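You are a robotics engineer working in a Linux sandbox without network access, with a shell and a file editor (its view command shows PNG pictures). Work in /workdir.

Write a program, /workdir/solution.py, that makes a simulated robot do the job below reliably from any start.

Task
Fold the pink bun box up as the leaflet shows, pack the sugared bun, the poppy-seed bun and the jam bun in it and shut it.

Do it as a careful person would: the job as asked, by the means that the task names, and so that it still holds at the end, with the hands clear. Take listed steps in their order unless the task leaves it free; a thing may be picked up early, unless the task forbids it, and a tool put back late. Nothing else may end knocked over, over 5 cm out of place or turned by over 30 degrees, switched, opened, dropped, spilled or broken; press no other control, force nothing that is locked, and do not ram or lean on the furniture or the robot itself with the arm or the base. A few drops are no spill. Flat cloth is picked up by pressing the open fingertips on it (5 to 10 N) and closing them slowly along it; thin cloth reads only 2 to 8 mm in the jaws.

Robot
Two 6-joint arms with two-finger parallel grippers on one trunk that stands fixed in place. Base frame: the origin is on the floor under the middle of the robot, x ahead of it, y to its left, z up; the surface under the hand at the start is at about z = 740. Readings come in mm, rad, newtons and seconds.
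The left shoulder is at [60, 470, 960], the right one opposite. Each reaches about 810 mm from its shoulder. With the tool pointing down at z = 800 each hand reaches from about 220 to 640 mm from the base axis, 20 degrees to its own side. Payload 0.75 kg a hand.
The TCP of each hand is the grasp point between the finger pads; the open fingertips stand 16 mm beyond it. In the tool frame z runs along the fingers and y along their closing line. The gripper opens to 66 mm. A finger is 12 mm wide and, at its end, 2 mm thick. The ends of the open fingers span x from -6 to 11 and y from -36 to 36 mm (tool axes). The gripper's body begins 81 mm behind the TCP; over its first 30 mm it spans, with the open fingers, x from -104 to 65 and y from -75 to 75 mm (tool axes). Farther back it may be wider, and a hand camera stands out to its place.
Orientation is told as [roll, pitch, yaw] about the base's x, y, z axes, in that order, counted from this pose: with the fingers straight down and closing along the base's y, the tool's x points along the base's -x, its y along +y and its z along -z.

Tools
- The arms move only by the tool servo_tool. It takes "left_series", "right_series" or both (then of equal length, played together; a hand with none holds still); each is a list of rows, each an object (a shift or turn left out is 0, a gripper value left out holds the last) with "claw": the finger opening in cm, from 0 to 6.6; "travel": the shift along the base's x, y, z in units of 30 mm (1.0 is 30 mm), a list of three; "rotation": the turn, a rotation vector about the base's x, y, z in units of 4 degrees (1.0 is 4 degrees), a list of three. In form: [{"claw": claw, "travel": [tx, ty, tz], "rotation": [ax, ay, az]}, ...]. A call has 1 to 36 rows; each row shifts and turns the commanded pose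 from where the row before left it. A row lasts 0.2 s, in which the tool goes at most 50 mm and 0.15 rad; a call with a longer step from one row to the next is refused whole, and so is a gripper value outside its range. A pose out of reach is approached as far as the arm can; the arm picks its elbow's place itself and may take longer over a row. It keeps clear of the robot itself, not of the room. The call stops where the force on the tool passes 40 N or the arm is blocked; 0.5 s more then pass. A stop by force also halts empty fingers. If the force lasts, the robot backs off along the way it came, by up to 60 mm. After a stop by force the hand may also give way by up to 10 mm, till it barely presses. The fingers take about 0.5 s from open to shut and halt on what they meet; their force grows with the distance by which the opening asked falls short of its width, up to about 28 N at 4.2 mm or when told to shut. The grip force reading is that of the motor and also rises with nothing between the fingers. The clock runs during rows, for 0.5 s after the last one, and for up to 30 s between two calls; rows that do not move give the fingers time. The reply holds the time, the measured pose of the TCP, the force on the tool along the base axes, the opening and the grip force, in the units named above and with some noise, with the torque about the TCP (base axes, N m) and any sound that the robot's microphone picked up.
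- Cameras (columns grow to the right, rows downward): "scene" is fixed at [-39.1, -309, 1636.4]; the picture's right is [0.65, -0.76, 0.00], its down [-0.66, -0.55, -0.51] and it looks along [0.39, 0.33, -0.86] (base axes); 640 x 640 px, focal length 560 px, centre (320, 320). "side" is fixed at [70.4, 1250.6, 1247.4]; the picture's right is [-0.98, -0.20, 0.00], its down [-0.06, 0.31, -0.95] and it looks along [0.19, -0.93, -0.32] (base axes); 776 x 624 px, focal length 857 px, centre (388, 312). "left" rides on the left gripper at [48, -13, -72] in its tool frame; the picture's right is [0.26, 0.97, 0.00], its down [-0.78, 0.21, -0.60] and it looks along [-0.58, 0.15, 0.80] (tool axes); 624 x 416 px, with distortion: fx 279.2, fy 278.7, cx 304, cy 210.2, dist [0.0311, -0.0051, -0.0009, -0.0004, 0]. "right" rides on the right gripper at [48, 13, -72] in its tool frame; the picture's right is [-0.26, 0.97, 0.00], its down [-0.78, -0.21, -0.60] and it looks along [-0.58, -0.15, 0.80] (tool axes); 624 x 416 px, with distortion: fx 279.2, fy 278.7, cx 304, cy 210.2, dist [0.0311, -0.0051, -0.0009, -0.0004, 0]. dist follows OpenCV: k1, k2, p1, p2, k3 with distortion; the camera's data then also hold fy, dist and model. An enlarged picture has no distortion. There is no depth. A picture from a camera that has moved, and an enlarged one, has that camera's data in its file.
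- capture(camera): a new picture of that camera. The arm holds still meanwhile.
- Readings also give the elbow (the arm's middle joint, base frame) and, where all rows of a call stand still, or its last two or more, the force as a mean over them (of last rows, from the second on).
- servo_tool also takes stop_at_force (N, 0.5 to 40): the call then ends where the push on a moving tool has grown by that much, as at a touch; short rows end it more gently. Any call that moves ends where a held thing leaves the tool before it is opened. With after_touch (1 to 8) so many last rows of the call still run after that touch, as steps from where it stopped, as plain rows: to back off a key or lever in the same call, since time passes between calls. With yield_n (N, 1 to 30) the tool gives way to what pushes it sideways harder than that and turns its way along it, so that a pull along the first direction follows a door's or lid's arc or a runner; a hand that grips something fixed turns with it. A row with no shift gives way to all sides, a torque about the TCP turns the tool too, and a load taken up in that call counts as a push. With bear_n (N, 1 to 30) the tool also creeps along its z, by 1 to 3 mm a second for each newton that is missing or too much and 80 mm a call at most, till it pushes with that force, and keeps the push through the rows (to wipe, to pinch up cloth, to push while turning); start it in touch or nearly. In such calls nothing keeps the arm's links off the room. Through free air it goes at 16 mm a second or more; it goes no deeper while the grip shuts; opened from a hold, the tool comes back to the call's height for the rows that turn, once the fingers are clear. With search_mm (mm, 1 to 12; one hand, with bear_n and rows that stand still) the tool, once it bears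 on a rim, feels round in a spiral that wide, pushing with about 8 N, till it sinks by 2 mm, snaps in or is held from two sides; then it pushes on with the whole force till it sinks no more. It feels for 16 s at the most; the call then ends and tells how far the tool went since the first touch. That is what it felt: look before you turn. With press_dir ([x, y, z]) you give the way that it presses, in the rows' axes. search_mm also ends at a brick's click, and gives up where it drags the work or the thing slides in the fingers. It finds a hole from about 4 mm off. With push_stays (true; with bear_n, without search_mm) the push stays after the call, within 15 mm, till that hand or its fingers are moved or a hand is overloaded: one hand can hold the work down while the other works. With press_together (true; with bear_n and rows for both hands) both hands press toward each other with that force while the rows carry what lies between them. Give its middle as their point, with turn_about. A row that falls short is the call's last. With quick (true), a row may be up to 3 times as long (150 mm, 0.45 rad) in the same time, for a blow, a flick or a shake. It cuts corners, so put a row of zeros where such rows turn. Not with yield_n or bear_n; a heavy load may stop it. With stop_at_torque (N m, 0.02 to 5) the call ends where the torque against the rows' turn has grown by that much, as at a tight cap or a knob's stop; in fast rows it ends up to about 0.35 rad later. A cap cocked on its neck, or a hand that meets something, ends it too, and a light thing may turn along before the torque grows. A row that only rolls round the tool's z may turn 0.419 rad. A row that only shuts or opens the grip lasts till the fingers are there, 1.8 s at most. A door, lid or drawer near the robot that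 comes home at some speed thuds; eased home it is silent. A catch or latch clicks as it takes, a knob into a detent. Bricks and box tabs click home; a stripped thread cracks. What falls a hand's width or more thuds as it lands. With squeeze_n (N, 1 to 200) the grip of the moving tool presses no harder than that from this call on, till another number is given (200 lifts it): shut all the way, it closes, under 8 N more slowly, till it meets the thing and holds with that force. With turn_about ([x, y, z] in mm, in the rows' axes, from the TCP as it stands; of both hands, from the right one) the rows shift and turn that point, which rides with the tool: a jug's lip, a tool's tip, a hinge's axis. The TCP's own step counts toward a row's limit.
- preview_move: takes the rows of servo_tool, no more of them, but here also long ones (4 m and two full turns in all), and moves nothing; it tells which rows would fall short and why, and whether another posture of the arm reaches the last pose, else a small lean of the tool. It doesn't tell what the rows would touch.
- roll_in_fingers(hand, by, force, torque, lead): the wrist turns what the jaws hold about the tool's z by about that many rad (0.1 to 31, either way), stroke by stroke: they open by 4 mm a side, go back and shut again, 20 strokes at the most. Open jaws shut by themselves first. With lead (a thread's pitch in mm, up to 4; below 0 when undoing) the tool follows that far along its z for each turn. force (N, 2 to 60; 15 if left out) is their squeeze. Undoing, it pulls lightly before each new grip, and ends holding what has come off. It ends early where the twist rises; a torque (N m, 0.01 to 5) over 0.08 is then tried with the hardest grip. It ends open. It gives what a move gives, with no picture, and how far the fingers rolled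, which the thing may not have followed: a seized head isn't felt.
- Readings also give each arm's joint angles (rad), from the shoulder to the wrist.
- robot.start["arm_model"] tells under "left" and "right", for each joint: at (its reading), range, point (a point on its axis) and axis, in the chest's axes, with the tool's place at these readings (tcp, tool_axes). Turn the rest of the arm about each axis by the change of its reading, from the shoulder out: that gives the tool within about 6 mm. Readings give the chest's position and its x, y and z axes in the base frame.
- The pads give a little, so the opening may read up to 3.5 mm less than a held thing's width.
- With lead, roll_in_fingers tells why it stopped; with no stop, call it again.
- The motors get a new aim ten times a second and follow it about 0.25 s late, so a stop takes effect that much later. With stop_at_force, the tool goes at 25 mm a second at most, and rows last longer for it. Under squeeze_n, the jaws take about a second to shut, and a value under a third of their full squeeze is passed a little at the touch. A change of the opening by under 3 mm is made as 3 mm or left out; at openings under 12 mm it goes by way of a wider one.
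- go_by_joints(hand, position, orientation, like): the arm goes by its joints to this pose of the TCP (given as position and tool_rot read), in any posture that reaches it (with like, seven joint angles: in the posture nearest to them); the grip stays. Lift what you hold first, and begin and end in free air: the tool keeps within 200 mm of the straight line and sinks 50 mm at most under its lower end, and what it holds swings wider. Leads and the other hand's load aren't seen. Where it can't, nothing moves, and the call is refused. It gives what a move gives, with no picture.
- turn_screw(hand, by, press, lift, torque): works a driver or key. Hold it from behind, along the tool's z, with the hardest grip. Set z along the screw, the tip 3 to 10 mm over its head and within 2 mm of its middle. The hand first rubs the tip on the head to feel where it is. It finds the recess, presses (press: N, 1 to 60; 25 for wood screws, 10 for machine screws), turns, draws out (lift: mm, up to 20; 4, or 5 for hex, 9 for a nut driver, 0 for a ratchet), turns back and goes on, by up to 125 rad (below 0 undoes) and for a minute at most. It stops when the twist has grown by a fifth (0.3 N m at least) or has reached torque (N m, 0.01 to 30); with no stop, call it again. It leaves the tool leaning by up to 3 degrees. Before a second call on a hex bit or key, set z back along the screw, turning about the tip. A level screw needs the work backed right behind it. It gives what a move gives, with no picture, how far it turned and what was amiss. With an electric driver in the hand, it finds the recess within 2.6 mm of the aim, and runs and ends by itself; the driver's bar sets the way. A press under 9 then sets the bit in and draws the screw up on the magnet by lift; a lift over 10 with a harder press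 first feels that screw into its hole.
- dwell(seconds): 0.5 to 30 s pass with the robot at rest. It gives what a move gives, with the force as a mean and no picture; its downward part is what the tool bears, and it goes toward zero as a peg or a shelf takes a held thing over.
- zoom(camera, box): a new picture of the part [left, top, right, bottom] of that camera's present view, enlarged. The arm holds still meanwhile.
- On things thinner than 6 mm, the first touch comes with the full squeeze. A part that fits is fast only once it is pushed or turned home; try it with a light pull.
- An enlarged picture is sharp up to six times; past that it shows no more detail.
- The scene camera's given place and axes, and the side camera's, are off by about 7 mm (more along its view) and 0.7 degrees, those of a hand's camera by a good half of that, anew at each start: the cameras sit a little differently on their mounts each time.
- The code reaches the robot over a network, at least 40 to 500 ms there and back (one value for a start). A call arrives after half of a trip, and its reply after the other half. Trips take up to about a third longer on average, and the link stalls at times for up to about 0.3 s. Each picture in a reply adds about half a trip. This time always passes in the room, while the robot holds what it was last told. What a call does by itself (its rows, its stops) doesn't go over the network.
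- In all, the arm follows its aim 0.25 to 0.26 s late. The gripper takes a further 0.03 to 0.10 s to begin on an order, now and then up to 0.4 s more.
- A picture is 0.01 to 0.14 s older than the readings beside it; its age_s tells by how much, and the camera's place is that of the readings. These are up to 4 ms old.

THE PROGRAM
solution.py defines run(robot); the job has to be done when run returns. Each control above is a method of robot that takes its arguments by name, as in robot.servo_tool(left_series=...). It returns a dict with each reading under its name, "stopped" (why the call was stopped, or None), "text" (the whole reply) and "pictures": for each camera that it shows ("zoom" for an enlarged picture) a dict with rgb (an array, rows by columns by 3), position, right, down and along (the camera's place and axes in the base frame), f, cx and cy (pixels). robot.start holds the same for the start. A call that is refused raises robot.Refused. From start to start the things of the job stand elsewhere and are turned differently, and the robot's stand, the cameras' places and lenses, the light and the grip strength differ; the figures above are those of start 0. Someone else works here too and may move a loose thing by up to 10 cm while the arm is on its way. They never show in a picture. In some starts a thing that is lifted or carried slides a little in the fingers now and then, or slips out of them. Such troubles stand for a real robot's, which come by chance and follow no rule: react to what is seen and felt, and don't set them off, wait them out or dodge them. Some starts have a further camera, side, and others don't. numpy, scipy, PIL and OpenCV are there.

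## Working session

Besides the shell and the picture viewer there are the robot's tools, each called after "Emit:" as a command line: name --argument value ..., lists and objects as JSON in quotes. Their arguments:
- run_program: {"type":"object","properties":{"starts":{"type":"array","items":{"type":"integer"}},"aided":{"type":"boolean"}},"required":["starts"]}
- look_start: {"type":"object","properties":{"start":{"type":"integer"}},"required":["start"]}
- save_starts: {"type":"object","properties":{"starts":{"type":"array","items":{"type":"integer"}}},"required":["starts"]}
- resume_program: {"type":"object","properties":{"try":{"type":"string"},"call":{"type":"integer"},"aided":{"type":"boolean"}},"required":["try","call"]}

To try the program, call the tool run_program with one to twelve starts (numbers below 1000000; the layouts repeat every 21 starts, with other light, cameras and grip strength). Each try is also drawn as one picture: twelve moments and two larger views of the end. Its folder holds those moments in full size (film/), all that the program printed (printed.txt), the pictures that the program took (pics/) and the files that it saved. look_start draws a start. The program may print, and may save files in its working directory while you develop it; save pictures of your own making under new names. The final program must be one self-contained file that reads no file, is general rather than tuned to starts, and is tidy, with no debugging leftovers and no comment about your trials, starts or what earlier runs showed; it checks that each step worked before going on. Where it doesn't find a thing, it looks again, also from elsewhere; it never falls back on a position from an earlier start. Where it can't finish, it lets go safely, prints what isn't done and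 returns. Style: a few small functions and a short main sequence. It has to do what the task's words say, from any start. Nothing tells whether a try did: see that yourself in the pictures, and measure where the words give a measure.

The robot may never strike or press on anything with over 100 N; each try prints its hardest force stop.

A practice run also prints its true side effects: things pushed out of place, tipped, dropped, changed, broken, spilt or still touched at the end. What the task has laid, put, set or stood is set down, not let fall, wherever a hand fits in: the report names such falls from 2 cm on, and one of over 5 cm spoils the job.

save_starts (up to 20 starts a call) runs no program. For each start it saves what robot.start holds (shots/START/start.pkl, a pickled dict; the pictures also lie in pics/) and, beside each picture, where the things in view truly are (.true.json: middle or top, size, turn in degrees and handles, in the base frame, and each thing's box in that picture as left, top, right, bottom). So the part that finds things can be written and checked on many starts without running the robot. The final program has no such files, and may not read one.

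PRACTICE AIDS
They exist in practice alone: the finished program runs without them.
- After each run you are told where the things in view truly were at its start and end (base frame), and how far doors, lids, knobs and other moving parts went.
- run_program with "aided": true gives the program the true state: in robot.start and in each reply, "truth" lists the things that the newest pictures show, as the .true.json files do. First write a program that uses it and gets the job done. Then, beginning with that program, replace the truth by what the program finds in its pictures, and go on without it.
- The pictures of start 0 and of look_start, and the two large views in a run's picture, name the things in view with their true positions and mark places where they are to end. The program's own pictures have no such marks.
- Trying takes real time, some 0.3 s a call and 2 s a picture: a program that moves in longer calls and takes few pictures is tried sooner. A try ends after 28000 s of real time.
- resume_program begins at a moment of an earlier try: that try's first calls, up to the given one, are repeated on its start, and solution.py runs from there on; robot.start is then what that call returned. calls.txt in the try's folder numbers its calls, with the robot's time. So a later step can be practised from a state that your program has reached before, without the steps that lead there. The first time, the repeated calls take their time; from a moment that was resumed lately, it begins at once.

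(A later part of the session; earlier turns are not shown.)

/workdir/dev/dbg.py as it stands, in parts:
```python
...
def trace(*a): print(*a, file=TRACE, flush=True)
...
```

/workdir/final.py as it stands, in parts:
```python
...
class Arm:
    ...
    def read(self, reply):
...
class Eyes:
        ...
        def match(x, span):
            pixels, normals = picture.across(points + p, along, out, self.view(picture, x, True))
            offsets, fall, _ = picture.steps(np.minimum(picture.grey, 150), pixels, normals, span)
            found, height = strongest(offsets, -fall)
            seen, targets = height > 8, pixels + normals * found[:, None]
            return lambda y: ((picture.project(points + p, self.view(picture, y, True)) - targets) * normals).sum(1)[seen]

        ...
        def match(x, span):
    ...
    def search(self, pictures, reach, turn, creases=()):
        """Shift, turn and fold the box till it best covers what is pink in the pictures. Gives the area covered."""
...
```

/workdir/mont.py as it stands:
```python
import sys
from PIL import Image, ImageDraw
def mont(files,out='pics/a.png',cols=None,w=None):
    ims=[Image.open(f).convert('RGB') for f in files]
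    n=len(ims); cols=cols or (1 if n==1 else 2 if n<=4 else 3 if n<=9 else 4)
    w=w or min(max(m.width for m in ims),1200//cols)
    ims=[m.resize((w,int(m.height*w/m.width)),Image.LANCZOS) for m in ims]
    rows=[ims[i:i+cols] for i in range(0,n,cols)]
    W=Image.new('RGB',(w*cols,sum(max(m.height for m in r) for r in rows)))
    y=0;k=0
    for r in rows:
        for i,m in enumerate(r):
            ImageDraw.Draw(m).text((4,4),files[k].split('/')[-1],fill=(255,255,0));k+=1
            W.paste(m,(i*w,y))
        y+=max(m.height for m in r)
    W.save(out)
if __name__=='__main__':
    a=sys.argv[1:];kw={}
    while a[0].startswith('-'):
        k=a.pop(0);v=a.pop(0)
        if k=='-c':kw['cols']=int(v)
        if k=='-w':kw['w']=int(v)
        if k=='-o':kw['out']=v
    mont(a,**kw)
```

```bash
cd /workdir; cat dev/main.py dev/rig.py
```

```text
# ---------------------------------------------------------------- the job

FIRST_EDGES = ['right inner', 'right back ear', 'front', 'left back ear']


def lift_edges(rig):
    pull_clear(rig)
    for crease in FIRST_EDGES:
        if not raised(rig.box, crease):
            arrange(rig, drag, rig.flat_place, (6, 6, 3) if crease == FIRST_EDGES[0] else (15, 30, 8))
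            pinch_up(rig, crease)


def fold_front(rig):
    if not rig.stays('front'):
        arrange(rig, drag, rig.flat_place, (25, 30, 12))
        sweep_over(rig, 'left', 'front', 158, 8, SWEEP_LEANS)
        for side in SIDES:
            rig.eyes.expect(f'{side} front ear', -12, 3)
        rig.check('left', 'front')


def steady_box(rig, side):
    """Put the box where the work on one of its sides can be done; the left side is worked with the right wall held."""
    if side == 'right':
        arrange(rig, carry, np.maximum(rig.flat_place, (360, 196, 0)), (17, 14, 6))
    else:
        arrange(rig, carry, rig.packing_place, (12, 12, 6))
        take_wall(rig, 'right', 'right', 18)


def fold_back_ear(rig, side):
    if not rig.stays(f'{side} back ear'):
        steady_box(rig, 'right')
        sweep_over(rig, side, f'{side} back ear', 163, 1, SWEEP_LEANS[2:])
        rig.check(side, f'{side} back ear')


def fold_front_ear(rig, side):
    if not rig.stays(f'{side} front ear'):
        steady_box(rig, side)
        if side == 'right':
            take_wall(rig, 'left', 'front', 10)
        roll_ear(rig, side)


def crease_side(rig, side):
    steady_box(rig, side)
    pinch_up(rig, f'{side} inner')
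    if side == 'right':
        hold(rig, 'left', 8)
    if not rig.stays(f'{side} inner'):
        crease_inner(rig, side)
    if not rig.stays(f'{side} outer'):
        crease_outer(rig, side)


def close_side(rig, side):
    if side not in rig.locked or rig.box.angles[f'{side} outer'] < LOCKED[1]:
        rig.locked.discard(side)
        steady_box(rig, side)
        if side == 'right':
            raise_back(rig)
        lock_wall(rig, side)
    note_locked(rig, side)


def shut_lid(rig):
    if rig.box.angles['lid'] < 20:
        arrange(rig, carry, rig.packing_place, (15, 15, 7))
    if rig.box.angles['lid'] < 60:
        if rig.stays('left wing'):
            take_right_wing(rig, rig.box.angles['lid'], 0)
        else:
            fold_wings(rig)
        lead_tuck_in(rig)
    elif rig.stays('lid'):
        return
    else:
        rig.approach('left', lid_press(rig.box, rig.box.angles['lid'], 40), 20)
    press_lid(rig)


def steps():
    """Each step: what it does, how, and the creases that it works on."""
    yield 'find the blank and the buns', survey, None
    yield 'lift the edges of the flaps', lift_edges, FIRST_EDGES
    yield 'fold the front wall up', fold_front, ['front']
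    for side in SIDES:
        yield f'fold the {side} back ear in', partial(fold_back_ear, side=side), [f'{side} back ear']
    for side, also in (('right', ['back']), ('left', [])):
        wall = [f'{side} outer', f'{side} inner']
        yield f'fold the {side} front ear in', partial(fold_front_ear, side=side), [f'{side} front ear']
        yield f'crease the {side} side', partial(crease_side, side=side), wall
        yield f'lock the {side} wall', partial(close_side, side=side), [*also, *wall, f'{side} top']
    for kind in BUN_PLACES:
        yield f'pack the {kind} bun', partial(pack_bun, kind=kind), []
    yield 'shut the lid', shut_lid, ['lid', 'tuck', 'left wing', 'right wing']


def withdraw(rig):
    """Get both hands clear, whatever they were doing."""
    for name in (*SIDES, *SIDES):
        try:
            rig.park(name)
        except (Trouble, rig.robot.Refused):
            continue


def attempt(rig, step, creases):
    """Do a step; after trouble, withdraw, look at the box afresh and try again. Tells whether it worked."""
    rig.troubles = []
    for _ in range(5):
        try:
            if rig.troubles and creases is not None:
                rig.review(creases)
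            step(rig)
            rig.park(*SIDES)
            return True
        except (Trouble, rig.robot.Refused) as trouble:
            rig.troubles.append(trouble)
            withdraw(rig)
    return False


def run(robot):
    rig, job = Rig(robot), list(steps())
    for index, (_, step, creases) in enumerate(job):
        if not attempt(rig, step, creases):
            print(f'Stopped: {rig.troubles[-1]}. Not done: ' + ', '.join(text for text, *_ in job[index:]) + '.')
            return
    print('The box is folded, packed and shut.')


# ---------------------------------------------------------------- moving about the box

OTHER = {'left': 'right', 'right': 'left'}
READY = {name: vec(270, 400 * side, 1020) for name, side in SIDES.items()}
ASIDE = {name: vec(10, 700 * side, 1020) for name, side in SIDES.items()}
LOOKOUTS = {'left': [(290, 220, 1000), (270, 150, 1020), (330, 300, 1000)],
            'right': [(290, -220, 1000), (430, -220, 1000), (330, -350, 1000), (270, -60, 1020)]}
# The angle at which each fold comes to rest when it has been made, and the least that will do.
RESTING = {'front': (88, 68), 'back ear': (90, 68), 'front ear': (92, 70), 'inner': (92, 65), 'outer': (30, 16),
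           'wing': (96, 70), 'lid': (90, 84)}
LOCKED = 90, 78
ONE_LAYER, LID_AND_WING, DOUBLE_WALL = 0.9, 4.5, 5.5


def resting(crease):
    return RESTING[crease.removeprefix('left ').removeprefix('right ')]


class Rig:
    """The hands and the eyes, with the moves that all steps share."""

    def __init__(self, robot):
        self.robot, self.hands = robot, Hands(robot)
        self.arms, self.move, self.eyes = self.hands.arms, self.hands.move, Eyes(self.hands)
        self.platter = self.flat_place = self.packing_place = None
        self.locked, self.troubles = set(), []

    @property
    def box(self):
        return self.eyes.box

    def drawn_in(self, name, pose):
        """The pose, brought toward the shoulder as far as the arm needs it."""
        arm = self.arms[name]
        inward = unit((arm.shoulder - pose.tip) * [1, 1, 0])
        return next((pose.moved(inward * far) for far in range(0, 200, 10) if arm.reaches([pose.moved(inward * far)])), pose)

    def above(self, name, pose):
        """The pose raised clear of the box's highest edge."""
        return self.drawn_in(name, pose.moved(UP * max(0, self.box.surface()[:, 2].max() + 30 - pose.tip[2])))

    def travel(self, name, pose, back=70, then=()):
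        """Go to a pose from above and along the fingers, in a posture that suits the poses to follow."""
        way = [self.above(name, pose.drawn_back(back)), pose.drawn_back(back), pose]
        posture = self.arms[name].posture([*way, *then], 0)
        if posture is None:
            raise Trouble(f'the {name} hand cannot reach its work')
        self.rise(name)
        self.hands.place(name, way[0], posture)
        self.hands.settle({name: way}, step=30)

    def approach(self, name, pose, back=70, then=()):
        self.travel(name, pose, back, then)
        self.locate(name)

    def rise(self, name, claw=None):
        """Bring a hand to where it can go anywhere by its joints."""
        goal = self.arms[name].goal
        if np.allclose(goal.tip, ASIDE[name]):
            self.hands.place(name, Pose(READY[name], DOWNWARD))
        else:
            self.move({name: self.above(name, goal).moved(claw=claw)}, step=40)

    def station(self, name, tip):
        """Take a free hand to a place high over the table, fingers down and open."""
        if not np.allclose(self.arms[name].goal.tip, tip):
            self.rise(name, 66)
            self.hands.place(name, Pose(tip, DOWNWARD))

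    def let_go(self, name, claw=34, back=90):
        """Take the push off, open the fingers if they are shut, and draw them out."""
        goal = self.arms[name].goal
        if goal.push.any():
            self.move({name: goal.moved()})
        if goal.claw < 10:
            self.hands.grip(name, max(claw, self.arms[name].width + 8))
        if goal.tip[2] < self.box.surface()[:, 2].max() + 25:
            goal = self.arms[name].goal
            self.move({name: [goal.drawn_back(3), self.drawn_in(name, goal.drawn_back(back))]})

    def park(self, *names):
        """Take the hands off the box and out of the scene camera's view."""
        for name in sorted(names, key=lambda name: self.arms[name].goal.claw < 20):
            if not np.allclose(self.arms[name].goal.tip, ASIDE[name]):
                self.let_go(name)
                self.station(name, READY[name])
                self.station(name, ASIDE[name])

    def first_in_reach(self, name, paths):
        """The index of the first of the paths that the arm can follow, well clear of the robot's stand if it can."""
        for room, (index, path) in product((18, 0), enumerate(paths)):
            if not any(pose.meets_stand(room) for pose in path) and self.arms[name].reaches([path[0].drawn_back(70), *path]):
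                return index
        raise Trouble(f'the {name} hand cannot reach its work')

    def look(self, name):
        return self.eyes.track(self.eyes.shoot(name))

    def locate(self, name):
        """Look at the box from a hand and from afar, and search for it if it is not where it was."""
        before, pictures = self.box.place, []
        for camera, spans in ((name, WIDE_SPANS), ('scene', WIDE_SPANS[2:])):
            pictures.append(self.eyes.shoot(camera))
            if self.eyes.track(pictures[-1], spans):
                return
        estimate = self.eyes.state()
        self.eyes.search(pictures, 112, 40)
        if not any([self.eyes.track(picture) for picture in pictures[::-1]]):
            self.eyes.adopt(*estimate)
            raise Trouble('the box is not to be seen')
        if (np.abs(self.box.place - before) > (15, 15, 8)).any():
            raise Trouble('the box was moved')

    def clamp(self, name, thickness):
        """Shut the fingers, and feel that they have card of the right thickness between them."""
        self.hands.grip(name, 0)
        if not thickness * 0.35 < self.arms[name].width < thickness + 2:
            raise Trouble(f'the {name} fingers miss the card')

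    def stays(self, crease):
        return self.box.angles[crease] >= resting(crease)[1]

    def check(self, name, crease, rest=None):
        """See that a crease has stayed folded. What a glance finds amiss is left for a review to settle."""
        expected, least = rest or resting(crease)
        self.eyes.expect(crease, expected, 7)
        self.eyes.loosen(2, 1)
        before = self.eyes.state()
        pictures = [self.eyes.shoot(camera) for camera in (name, 'scene')]
        self.eyes.search(pictures, 8, 4, [crease])
        if not any([self.eyes.track(picture) for picture in pictures]) or self.box.angles[crease] < least:
            self.eyes.adopt(*before)
            raise Trouble(f'the {crease} does not stay folded')

    def view_from_above(self, name):
        side = SIDES[name]
        self.station(name, vec(290, side * np.clip(side * self.box.place[1] + 120, 20, 340), 1000))
        return self.eyes.shoot(name)

    def overview(self):
        """A picture from each hand and one from afar, with nothing in the way."""
        pictures = []
        for name in SIDES:
            pictures.append(self.view_from_above(name))
            self.park(name)
        return [*pictures, self.eyes.shoot('scene')]

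    def review(self, creases):
        """Find the box and some of its folds afresh."""
        pictures, before = self.overview(), self.eyes.state()
        self.eyes.search(pictures, 112, 40, creases)
        if sum([self.eyes.track(picture) for picture in pictures]) < 2:
            self.eyes.adopt(*before)
            raise Trouble('the box is not to be seen')


def survey(rig):
    """Find the blank, and look at it from several sides with each hand to learn where the hands truly are."""
    eyes = rig.eyes = Eyes(rig.hands)
    for name, lookouts in LOOKOUTS.items():
        rig.station(name, vec(*lookouts[len(rig.troubles) % len(lookouts)]))
    pictures = [eyes.shoot(name) for name in SIDES]
    if not all([eyes.find_fingers(picture, 66) for picture in pictures]):
        raise Trouble('the hand cameras do not show the fingers')
    if rig.troubles:
        rig.park(*SIDES)
    if not eyes.find_blank([*pictures, eyes.shoot('scene')]):
        raise Trouble('the blank is not to be seen')
    for name in SIDES:
        rig.park(OTHER[name])
        look_around(rig, name)
    rig.platter = Platter(list(find_buns(rig, BUN_PLACES).values()))
    ahead = np.clip(rig.box.surface()[:, 0].min() + 60, 353, 360)
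    rig.flat_place = roomiest(rig, [(ahead, y, 0) for y in np.linspace(176 + (ahead - 353) * 0.7, 210, 8)], ())
    rig.packing_place = roomiest(rig, [(345, 50, 0), (341, 58, 0), (338, 66, 0)], UPRIGHT)


def look_around(rig, name):
    arm, seen = rig.arms[name], 0
    rig.station(name, vec(*LOOKOUTS[name][0]))
    for x, y, height, swing, lean in ((-90, 0, 170, -25, 10), (-40, 90, 110, -60, 0), (-60, -60, 90, 3, 25),
                                      (-100, 20, 60, -25, 0), (60, 40, 130, -35, -15)):
        spot = vec(max(rig.box.place[0], 340) + x, rig.box.place[1] + y * arm.side, TABLE + height)
        out = unit((spot - arm.shoulder) * [1, 1, 0])
        swung = about(UP, swing * arm.side) @ DOWNWARD
        views = [Pose(spot - out * back, about(np.cross(out, UP), lean + min(back / 4, 20)) @ swung, 66)
                 for back in range(0, 400, 20)]
        view = next((view for view in views if arm.reaches([view]) and arm.reaches([arm.goal, view])), None)
        if view:
            rig.move({name: view}, step=45, turn=8)
            seen += rig.look(name)
    if seen < 3:
        raise Trouble(f'the {name} hand does not see the blank')


UPRIGHT = ('front', 'back', 'right outer', 'right top', 'right inner', 'right front ear', 'right back ear')


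def roomiest(rig, places, upright):
    """The first place at which the box keeps well clear of the platter, or else the one with the most room."""
    angles = {crease: 90 * (crease in upright) for crease in CREASES}
    return vec(*max(places, key=lambda place: min(33, rig.platter.gap(Box(place, angles).surface()))))


def pressing(box, name, u, v, swing=0):
    """The pose in which a hand presses on the flat card, leaning to its own side."""
    inward = between(-SIDES[name] * box.v, box.u, swing)
    return Pose(box.at(u, v * SIDES[name], CARD + 2.7), aim(between(-UP, inward, 33), inward), 14)


def hold(rig, name, u):
    """Press the base on the table."""
    spots = (76, 0), (86, 0), (92, 8), (94, 18)
    spot = spots[rig.first_in_reach(name, [[pressing(rig.box, name, u, *spot)] for spot in spots])]
    pose = pressing(rig.box, name, u, *spot)
    rig.approach(name, pose.moved(UP * 6).drawn_back(70), 0, [pose])
    pose = pressing(rig.box, name, u, *spot)
    rig.hands.settle({name: pose.moved(UP * 6)}, step=30)
    rig.move({name: pose.moved(push=-UP * 26)}, step=3)


DRAG_SPOTS = [(30, 84, 0), (30, 84, -25), (30, 84, 25), (30, 135, 0), (20, 135, 25), (0, 200, 0), (0, 200, 25), (-30, 205, 35),
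              (30, 0, 0), (30, 0, -25)]


def pull_clear(rig):
    """Where the platter lies on the blank, the right hand holds it while the left pulls the blank from under it."""
    platter, box = rig.platter, rig.box
    depth = -platter.gap(box.surface())
    if depth < 10:
        return
    away = platter.across * np.sign(platter.across @ (box.origin - platter.middle))
    spot = platter.middle - away * 30 - platter.along * 42 - UP * BUN_HEIGHT / 2
    stop = Pose(spot, aim(between(-UP, away, 15), platter.along), 14)
    rig.travel('right', stop.moved(UP * 8))
    rig.move({'right': stop.moved(push=-UP * 10)}, step=3)
    paths = [[pose, pose.moved(away * (depth + 30))] for pose in (pressing(box, 'left', *spot) for spot in DRAG_SPOTS)]
    first, last = paths[rig.first_in_reach('left', paths)]
    rig.travel('left', first.moved(UP * 6), then=[last])
    rig.move({'left': [first.moved(push=-UP * 15), last.moved(push=away * 8 - UP * 15)]}, step=4)
    rig.eyes.forget(PLACE, vec(10, 10, 6), box.place + last.tip - first.tip)
    rig.park(*SIDES)
    rig.review([])
    if platter.gap(rig.box.surface()) < 0:
        raise Trouble('the blank does not come out from under the platter')


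def drag(rig, place, push=7):
    """Slide the blank to a place with a hand on either end."""
    start, spots = rig.box, {}
    for name in SIDES:
        paths = [[pressing(box, name, *spot) for box in (start, Box(place, start.angles))] for spot in DRAG_SPOTS]
        choice = rig.first_in_reach(name, paths)
        spots[name] = DRAG_SPOTS[choice]
        rig.approach(name, paths[choice][0].drawn_back(70), 0, paths[choice])

    def poses(where, height, force):
        return {name: pressing(Box(where, start.angles), name, *spot).moved(UP * height, push=-UP * force)
                for name, spot in spots.items()}

    def line():
        left, right = (arm.pose().tip for arm in rig.arms.values())
        return (left + right) / 2, np.degrees(np.arctan2(*(left - right)[1::-1]))

    start = rig.box
    rig.hands.settle(poses(start.place, 6, 0))
    rig.move(poses(start.place, 0, push), step=3)
    (middle, heading), reached, target = line(), start.place, place
    for _ in range(3):
        way = [poses(reached + (target - reached) * k / 6, 0, push) for k in range(7)]
        pulls = {name: unit(way[-1][name].tip - way[0][name].tip) * push * 0.5 for name in spots}
        rig.move({name: [step[name].moved(push=pulls[name] - UP * push) for step in way[1:]] for name in spots}, step=8, turn=2)
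        now, turn = line()[0], line()[1] - heading
        reached = np.r_[(now + about(UP, turn) @ (start.origin - middle))[:2], start.place[2] + turn]
        rig.eyes.forget(PLACE, vec(8, 8, 4), reached)
        target = target + (place - reached) * 0.8
        if (np.abs(place - reached) < (5, 5, 2)).all() or not all(
                rig.arms[name].reaches([pose]) for name, pose in poses(target, 0, 0).items()):
            break
    rig.move(poses(reached, 8, 0))
    rig.move({name: pose.drawn_back(90) for name, pose in poses(reached, 8, 0).items()})
    for name in SIDES:
        rig.locate(name)
    rig.park(*SIDES)


def wall_grip(box, wall, claw):
    """The pose in which a hand has the standing front wall or a locked side wall between its fingers."""
    if wall == 'front':
        return Pose(box.at(-53, 58, 37), aim(between(between(box.u, -UP, 91), -box.v, 33), -box.v), claw)
    return Pose(box.at(-12, 102.8 * SIDES[wall], 42), aim(between(-UP, box.u, 15), -box.u), claw)


def take_wall(rig, name, wall, push=0):
    rig.approach(name, wall_grip(rig.box, wall, 50).drawn_back(50), 30)
    pose = wall_grip(rig.box, wall, 42)
    rig.hands.settle({name: pose})
    rig.clamp(name, ONE_LAYER if wall == 'front' else DOUBLE_WALL)
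    rig.move({name: pose.moved(claw=0, push=-UP * push)})
    if wall == 'front':
        rig.eyes.expect('front', 90, 1.5)


def carry(rig, place):
    """Slide the box to a place by a wall, with the left hand if that reaches."""
    wall = min(rig.locked, default='front')
    ends = [wall_grip(box, wall, 0).drawn_back(far) for far in (80, 0) for box in (rig.box, Box(place, rig.box.angles))]
    name = 'left' if wall != 'right' or rig.arms['left'].reaches(ends) else 'right'
    take_wall(rig, name, wall)
    start = rig.box
    path = [wall_grip(Box(start.place + (place - start.place) * k / 4, start.angles), wall, 0) for k in range(1, 5)]
    rig.hands.settle({name: path}, step=10, turn=3)
    rig.eyes.forget(PLACE, vec(4, 4, 3), place)
    rig.let_go(name, 40, 70)
    rig.locate(name)
    rig.park(name)


def arrange(rig, slide, place, within):
    """Bring the box to a working place, unless it is near enough. After trouble it has to be nearer."""
    for share in (0.5 ** len(rig.troubles), 1, 1, 1, 1):
        if (np.abs(rig.box.place - place) < vec(*within) * share).all():
            return
        slide(rig, place)
    raise Trouble('the box does not slide into place')
```

```bash
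cd /workdir; for r in 112_start211 112_start215 112_start244 112_start245 112_start246 112_start247 112_start248 112_start249 112_start251 112_start252 112_start253 112_start254; do echo $r; grep -n "raise_wall<lock_wall" runs/$r/trace.txt | grep -v settle | grep -v look | grep " r tip" | cut -c1-220 | head -3; done; cat tr.sh; cat dev/lockstat.py
```

```text
112_start211
501: 621 raise_wall<lock_wall<close_side r tip[  -9. -104.   60.] off[ 2. -3. -1.] F[-1. -1. -1.] w66.1 | [375. 196. 741.] 2 t0 front?=88 back?=88 lbe=88 lfe=-12 rbe=93 rfe=89 ro=87 rt=8 ri=93
502: 622 raise_wall<lock_wall<close_side r tip[  -6. -106.   48.] off[ 3. -2. -2.] F[ 4.  3. 22.] w66.1 | [375. 196. 741.] 2 t0 front?=88 back?=88 lbe=88 lfe=-12 rbe=89 rfe=89 ro=87 rt=74 ri=61
503: 623 raise_wall<lock_wall<close_side r tip[  -6. -103.   49.] off[ 1. -3. -4.] F[-1. -1.  7.] w66.1 | [375. 196. 741.] 2 t0 front?=88 back?=88 lbe=88 lfe=-12 rbe=89 rfe=89 ro=85 rt=58 ri=69
112_start215
459: 560 raise_wall<lock_wall<close_side r tip[  -8. -103.   59.] off[ 3. -2. -2.] F[ 1. -1. -0.] w65.9 | [366. 196. 742.] 1 t0 front?=90 back?=88 lbe=89 lfe=-15 rbe=96 rfe=90 ro=88 rt=9 ri=93
460: 561 raise_wall<lock_wall<close_side r tip[  -6. -104.   49.] off[ 2. -1. -0.] F[ 1. -2. 24.] w65.9 | [366. 196. 741.] 1 t0 front?=90 back?=88 lbe=89 lfe=-15 rbe=90 rfe=90 ro=90 rt=75 ri=100
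461: 562 raise_wall<lock_wall<close_side r tip[  -6. -101.   51.] off[ 1. -0. -2.] F[2. 1. 7.] w65.9 | [366. 196. 741.] 1 t0 front?=90 back?=88 lbe=89 lfe=-15 rbe=90 rfe=90 ro=89 rt=62 ri=86
112_start244
420: 516 raise_wall<lock_wall<close_side r tip[  -9. -102.   61.] off[ 2. -1. -0.] F[-3. -2.  0.] w66.0 | [368. 194. 741.] 1 t0 front?=88 back?=89 lbe=89 lfe=-11 rbe=94 rfe=90 ro=89 rt=9 ri=93
421: 517 raise_wall<lock_wall<close_side r tip[  -6. -104.   48.] off[ 2. -1. -2.] F[-1. -5. 25.] w66.0 | [368. 194. 741.] 1 t0 front?=88 back?=89 lbe=89 lfe=-11 rbe=90 rfe=90 ro=90 rt=83 ri=87
422: 518 raise_wall<lock_wall<close_side r tip[  -6. -101.   49.] off[ 1. -1. -4.] F[-1. -2.  6.] w66.0 | [368. 194. 741.] 1 t0 front?=88 back?=89 lbe=89 lfe=-11 rbe=89 rfe=89 ro=89 rt=78 ri=85
112_start245
495: 606 raise_wall<lock_wall<close_side r tip[ -10. -102.   61.] off[ 1. -1. -0.] F[-0. -2. -0.] w66.1 | [369. 197. 741.] 1 t0 front?=89 back?=89 lbe=90 lfe=-12 rbe=93 rfe=90 ro=90 rt=10 ri=93
496: 607 raise_wall<lock_wall<close_side r tip[  -6. -104.   49.] off[ 2. -1. -1.] F[ 3. -0. 23.] w66.1 | [369. 197. 741.] 1 t0 front?=89 back?=89 lbe=89 lfe=-12 rbe=90 rfe=90 ro=90 rt=74 ri=104
497: 608 raise_wall<lock_wall<close_side r tip[  -6. -102.   50.] off[ 1. -2. -3.] F[ 0. -0.  7.] w66.1 | [369. 197. 741.] 1 t0 front?=89 back?=89 lbe=90 lfe=-12 rbe=89 rfe=89 ro=88 rt=67 ri=82
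112_start246
403: 485 raise_wall<lock_wall<close_side r tip[ -11. -102.   60.] off[ 0. -0. -1.] F[ 0. -2. -0.] w66.0 | [377. 189. 742.] 1 t1 front?=88 back?=88 lbe=89 lfe=-12 rbe=94 rfe=90 ro=90 rt=8 ri=93
404: 486 raise_wall<lock_wall<close_side r tip[  -7. -103.   49.] off[ 1. -0. -1.] F[-1. -3. 24.] w66.0 | [376. 190. 741.] 1 t0 front?=88 back?=88 lbe=89 lfe=-11 rbe=92 rfe=92 ro=90 rt=74 ri=103
405: 487 raise_wall<lock_wall<close_side r tip[  -7. -101.   50.] off[ 0. -0. -3.] F[1. 1. 6.] w66.0 | [376. 190. 741.] 1 t0 front?=88 back?=88 lbe=89 lfe=-11 rbe=90 rfe=89 ro=89 rt=71 ri=92
112_start247
418: 512 raise_wall<lock_wall<close_side r tip[  -9. -102.   62.] off[ 2. -1.  1.] F[ 2. -1. -1.] w65.7 | [365. 195. 742.] 1 t1 front?=88 back?=90 lbe=89 lfe=-10 rbe=92 rfe=90 ro=90 rt=8 ri=93
419: 513 raise_wall<lock_wall<close_side r tip[  -8. -105.   49.] off[ 1. -2. -1.] F[-0. -3. 24.] w65.9 | [365. 195. 741.] 1 t0 front?=88 back?=90 lbe=89 lfe=-10 rbe=90 rfe=90 ro=90 rt=74 ri=103
420: 514 raise_wall<lock_wall<close_side r tip[  -7. -102.   50.] off[-0. -1. -3.] F[-1. -1.  7.] w65.9 | [365. 195. 741.] 1 t0 front?=88 back?=90 lbe=89 lfe=-10 rbe=91 rfe=89 ro=89 rt=70 ri=92
112_start248
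436: 523 raise_wall<lock_wall<close_side r tip[ -10. -103.   60.] off[ 2. -2. -1.] F[-1. -2. -0.] w66.0 | [369. 212. 741.] 2 t0 front?=90 back?=89 lbe=89 lfe=-15 rbe=93 rfe=89 ro=89 rt=7 ri=93
437: 524 raise_wall<lock_wall<close_side r tip[  -7. -104.   47.] off[ 2. -1. -3.] F[ 4.  6. 20.] w66.0 | [369. 212. 741.] 2 t0 front?=90 back?=89 lbe=89 lfe=-15 rbe=89 rfe=89 ro=89 rt=100 ri=63
438: 525 raise_wall<lock_wall<close_side r tip[  -8. -101.   48.] off[-0. -1. -5.] F[1. 2. 4.] w66.0 | [368. 212. 741.] 2 t0 front?=90 back?=89 lbe=89 lfe=-15 rbe=89 rfe=89 ro=89 rt=91 ri=64
112_start249
470: 577 raise_wall<lock_wall<close_side r tip[ -10. -102.   61.] off[ 1. -1. -0.] F[-1. -2. -0.] w65.8 | [369. 194. 742.] 0 t0 front?=89 back?=90 lbe=90 lfe=-12 rbe=95 rfe=90 ro=90 rt=9 ri=93
471: 578 raise_wall<lock_wall<close_side r tip[  -7. -104.   50.] off[ 2. -1.  0.] F[-1. -4. 24.] w65.9 | [368. 195. 741.] -1 t0 front?=89 back?=90 lbe=90 lfe=-12 rbe=91 rfe=90 ro=90 rt=74 ri=101
472: 579 raise_wall<lock_wall<close_side r tip[  -7. -101.   50.] off[ 1. -0. -3.] F[ 0. -1.  6.] w65.9 | [368. 195. 741.] -1 t0 front?=89 back?=90 lbe=90 lfe=-12 rbe=91 rfe=89 ro=89 rt=73 ri=92
112_start251
640: 803 raise_wall<lock_wall<close_side r tip[  -9. -104.   59.] off[ 3. -2. -2.] F[-2. -2. -1.] w65.9 | [366. 190. 742.] 1 t1 front?=88 back?=89 lbe=89 lfe=-11 rbe=93 rfe=90 ro=85 rt=10 ri=93
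641: 804 raise_wall<lock_wall<close_side r tip[  -6. -104.   49.] off[ 3. -1. -1.] F[ 3.  3. 23.] w66.0 | [366. 190. 741.] 1 t0 front?=88 back?=89 lbe=89 lfe=-11 rbe=89 rfe=89 ro=87 rt=83 ri=44
642: 805 raise_wall<lock_wall<close_side r tip[  -6. -101.   49.] off[ 1. -1. -4.] F[1. 1. 5.] w66.0 | [366. 190. 741.] 1 t0 front?=88 back?=89 lbe=89 lfe=-11 rbe=89 rfe=89 ro=86 rt=72 ri=57
112_start252
493: 606 raise_wall<lock_wall<close_side r tip[ -10. -103.   61.] off[ 1. -2.  0.] F[ 1. -1.  0.] w65.8 | [361. 195. 741.] 2 t0 front?=88 back?=88 lbe=90 lfe=-12 rbe=92 rfe=89 ro=87 rt=8 ri=93
494: 607 raise_wall<lock_wall<close_side r tip[  -6. -104.   48.] off[ 2. -1. -2.] F[ 4.  2. 20.] w66.0 | [361. 195. 741.] 2 t0 front?=88 back?=88 lbe=90 lfe=-12 rbe=89 rfe=89 ro=87 rt=76 ri=56
495: 608 raise_wall<lock_wall<close_side r tip[  -7. -103.   49.] off[ 1. -2. -4.] F[3. 3. 4.] w66.0 | [361. 195. 741.] 2 t0 front?=88 back?=88 lbe=90 lfe=-12 rbe=89 rfe=89 ro=85 rt=62 ri=67
112_start253
537: 657 raise_wall<lock_wall<close_side r tip[  -4. -106.   57.] off[ 7. -5. -4.] F[ 1. -2. -1.] w65.7 | [373. 191. 743.] 1 t1 front?=88 back?=92 lbe=89 lfe=-12 rw=-3 rbe=92 rfe=90 ro=80 rt=6 ri=92
538: 658 raise_wall<lock_wall<close_side r tip[  -3. -106.   47.] off[ 6. -3. -2.] F[ 1.  1. 22.] w65.9 | [375. 192. 741.] 2 t0 front?=88 back?=92 lbe=89 lfe=-12 rbe=92 rfe=90 ro=81 rt=10 ri=110
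539: 659 raise_wall<lock_wall<close_side r tip[  -3. -103.   48.] off[ 5. -2. -5.] F[2. 4. 5.] w65.9 | [375. 192. 741.] 2 t0 front?=88 back?=92 lbe=89 lfe=-12 rbe=89 rfe=90 ro=82 ri=118
112_start254
409: 496 raise_wall<lock_wall<close_side r tip[  -9. -104.   61.] off[ 2. -3.  0.] F[-1. -2.  1.] w66.0 | [364. 191. 742.] 1 t0 front?=87 back?=89 lbe=89 lfe=-7 rbe=92 rfe=89 ro=87 rt=8 ri=93
410: 497 raise_wall<lock_wall<close_side r tip[  -7. -104.   49.] off[ 2. -1. -1.] F[-1. -1. 24.] w66.0 | [364. 191. 741.] 1 t0 front?=87 back?=89 lbe=88 lfe=-7 rbe=90 rfe=89 ro=89 rt=80 ri=92
411: 498 raise_wall<lock_wall<close_side r tip[  -7. -101.   50.] off[ 0. -1. -3.] F[2. 1. 6.] w66.0 | [364. 191. 741.] 1 t0 front?=87 back?=89 lbe=89 lfe=-7 rbe=89 rfe=89 ro=88 rt=70 ri=77
#!/bin/bash
# tr.sh runfolder fromcall tocall
sed -E 's/ +/ /g; s/\.([] ])/\1/g; s/\[ /[/g; s/-0([] ])/0\1/g' runs/$1/trace.txt | awk -v a=$2 -v b=$3 '{if($1+0>0)c=$1+0} c>=a&&c<=b' | grep -v "${X:-<travel\|<park\|station}" | sed -E "s/ (${D:-zz})\??=-?[0-9]+//g" | cut -c1-${W:-220}
import glob,re,sys
def num(l,k):
    m=re.search(rf' {k}\??=(-?\d+)',l); return m.group(1) if m else '0'
for d in sorted(sum((glob.glob(f'/workdir/runs/{r}*') for r in sys.argv[1:]),[])):
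    L=[re.sub(r' +',' ',l).replace('. ',' ').replace('.]',']').replace('[ ','[') for l in open(d+'/trace.txt').read().split('\n')]
    for i,l in enumerate(L):
        if re.match(r' \d+ raise_wall<',l) and re.match(r' \d+ raise_wall<',L[i+1]) and re.match(r' \d+ raise_wall<',L[i+2]):
            s=l.split()[2]; box=lambda x:re.search(r'\| \[(.*?)\] (\S+) (\S+)',x).groups(); st=lambda x:f"{num(x,s+'t')}/{num(x,s+'i')}"
            e=next((x for x in L[i+3:i+25] if re.match(r' \d+ lock_wall<',x)),None)
            if not e: print(d[-11:],s,'bend',st(L[i+1]),st(L[i+2]),'no entry'); continue
            j=L.index(e,i); n=0; end='?'
            for x in L[j+1:j+60]:
                if 'click, click' in x or 'heard: click' in x: end='click';break
                if 'TROUBLE' in x: end='TROUBLE';break
                n+='press_home' in x
            b0=[float(v) for v in box(L[i+2])[0].split()]+[float(box(L[i+2])[1])]; f=L[j+1]; b1=[float(v) for v in box(f)[0].split()]+[float(box(f)[1])]
            print(d[-11:],s,'fr',num(l,'front'),'bk',num(l,'back'),'bend',st(L[i+1]),st(L[i+2]),'entry',st(e),box(e)[2],re.search(r'off\[.*?\]',e).group(0),'afresh',st(f),'slid',[round(a-b) for a,b in zip(b1,b0)],end,n)
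```

```bash
cd /workdir; ls runs/112_start253/pics | grep png | awk -F_ '$1>=600' ; ls runs/112_start253/film; python3 mont.py -c 2 runs/112_start253/v06_trouble.png runs/112_start253/pics/653_right.png runs/112_start253/pics/645_scene.png runs/112_start253/v10_697scene.png
```

```text
600_right.png
605_scene.png
609_left.png
617_left.png
626_left.png
639_right.png
648_right.png
649_scene.png
657_right.png
666_right.png
667_scene.png
685_left.png
694_scene.png
696_scene.png
698_scene.png
706_right.png
723_scene.png
724_zoom.png
738_left.png
745_right.png
750_scene.png
753_left.png
760_right.png
765_scene.png
768_left.png
775_right.png
780_scene.png
783_left.png
790_right.png
795_scene.png
00_0s.png
01_49s.png
02_124s.png
03_200s.png
04_387s.png
05_558s.png
06_707s.png
07_847s.png
08_1018s.png
09_1124s.png
10_1279s.png
11_1307s.pngTraceback (most recent call last):
  File "/workdir/mont.py", line 24, in <module>
    mont(a,**kw)
    ~~~~^^^^^^^^
  File "/workdir/mont.py", line 4, in mont
    ims=[Image.open(f).convert('RGB') for f in files]
         ~~~~~~~~~~^^^
    fp = builtins.open(filename, "rb")
FileNotFoundError: [Errno 2] No such file or directory: 'runs/112_start253/pics/653_right.png'
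```

```bash
cd /workdir; R=runs/112_start253; python3 mont.py -c 2 $R/v06_trouble.png $R/pics/706_right.png $R/pics/698_scene.png $R/pics/723_scene.png
```

```text
(no output)
```

View /workdir/pics/a.png

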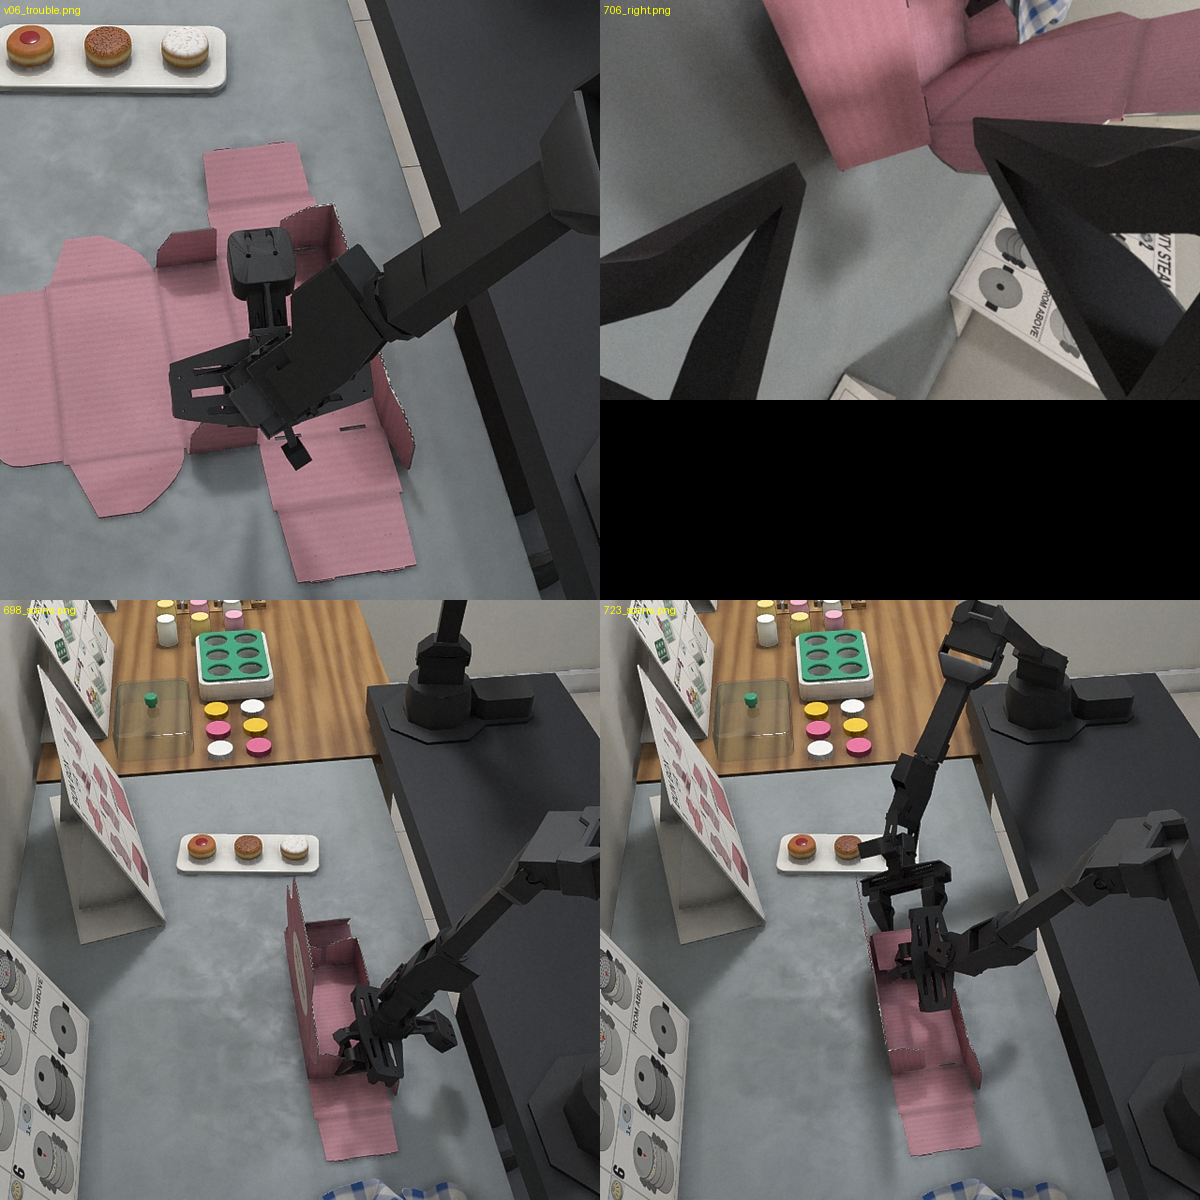

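```bash
cd /workdir; cat > dev/backstat.py <<'E'
import glob,re,sys,collections
def num(l,k):
    m=re.search(rf' {k}\??=(-?\d+)',l); return int(m.group(1)) if m else 0
rows=[]
for d in sorted(glob.glob('/workdir/runs/*')):
    n=int(d.split('/')[-1].split('_')[0]) if d.split('/')[-1][0].isdigit() else 0
    if n<int(sys.argv[1]): continue
    try: L=[re.sub(r' +',' ',l).replace('. ',' ').replace('.]',']').replace('[ ','[') for l in open(d+'/trace.txt').read().split('\n')]
    except: continue
    for i,l in enumerate(L[:-3]):
        if all(re.match(r' \d+ raise_wall<',L[i+k]) for k in range(3)) and l.split()[2]=='r':
            off=[float(v) for v in re.search(r'off\[(.*?)\]',l).group(1).split()]
            j=max(k for k in range(i) if 'grip<clamp<raise_back' in L[k]); 
            nadj=sum(1 for x in L[j:i] if re.match(r' \d+ raise_back<',x))
            tr=[x for x in L[i:i+60] if 'TROUBLE' in x and ('lock_wall' in x or 'tuck_inner' in x or 'press_home' in x)]
            nph=0
            for x in L[i:i+90]:
                if x.startswith('OK'): break
                nph+=bool(re.match(r' \d+ press_home',x))
            rows.append((d.split('/')[-1],num(L[j],'back'),nadj,num(l,'back'),num(l,'rw'),num(l,'ro'),off,num(L[i+1],'rt'),num(L[i+2],'rt'),num(L[i+2],'ri'),nph,len(tr)))
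print(len(rows))
print('first',sorted(collections.Counter(r[1] for r in rows).items()))
print('at rise',sorted(collections.Counter(r[3] for r in rows).items()))
import numpy as np
for b in sorted({r[3] for r in rows}):
    R=[r for r in rows if r[3]==b]
    print(b,len(R),'ro',np.percentile([r[5] for r in R],[0,10,50,100]),'lag',np.percentile([np.linalg.norm(r[6]) for r in R],[50,90,100]).round(1),'rt',np.percentile([r[7] for r in R],[0,10,50,100]),'nph',np.percentile([r[10] for r in R],[50,90,100]),'tr',sum(r[11]>0 for r in R))
for r in rows:
    if r[3]>=91 or r[3]<=86 or r[5]<85 or r[7]<60 or r[11]: print(r)
print('adjusted:'); print(sorted(collections.Counter((r[1],r[3]) for r in rows if r[2]).items()))
print('not adjusted:'); print(sorted(collections.Counter((r[1],r[3]) for r in rows if not r[2]).items()))
E
python3 dev/backstat.py 85
```

```text
Traceback (most recent call last):
  File "/workdir/dev/backstat.py", line 13, in <module>
    j=max(k for k in range(i) if 'grip<clamp<raise_back' in L[k]);
ValueError: max() iterable argument is empty
```

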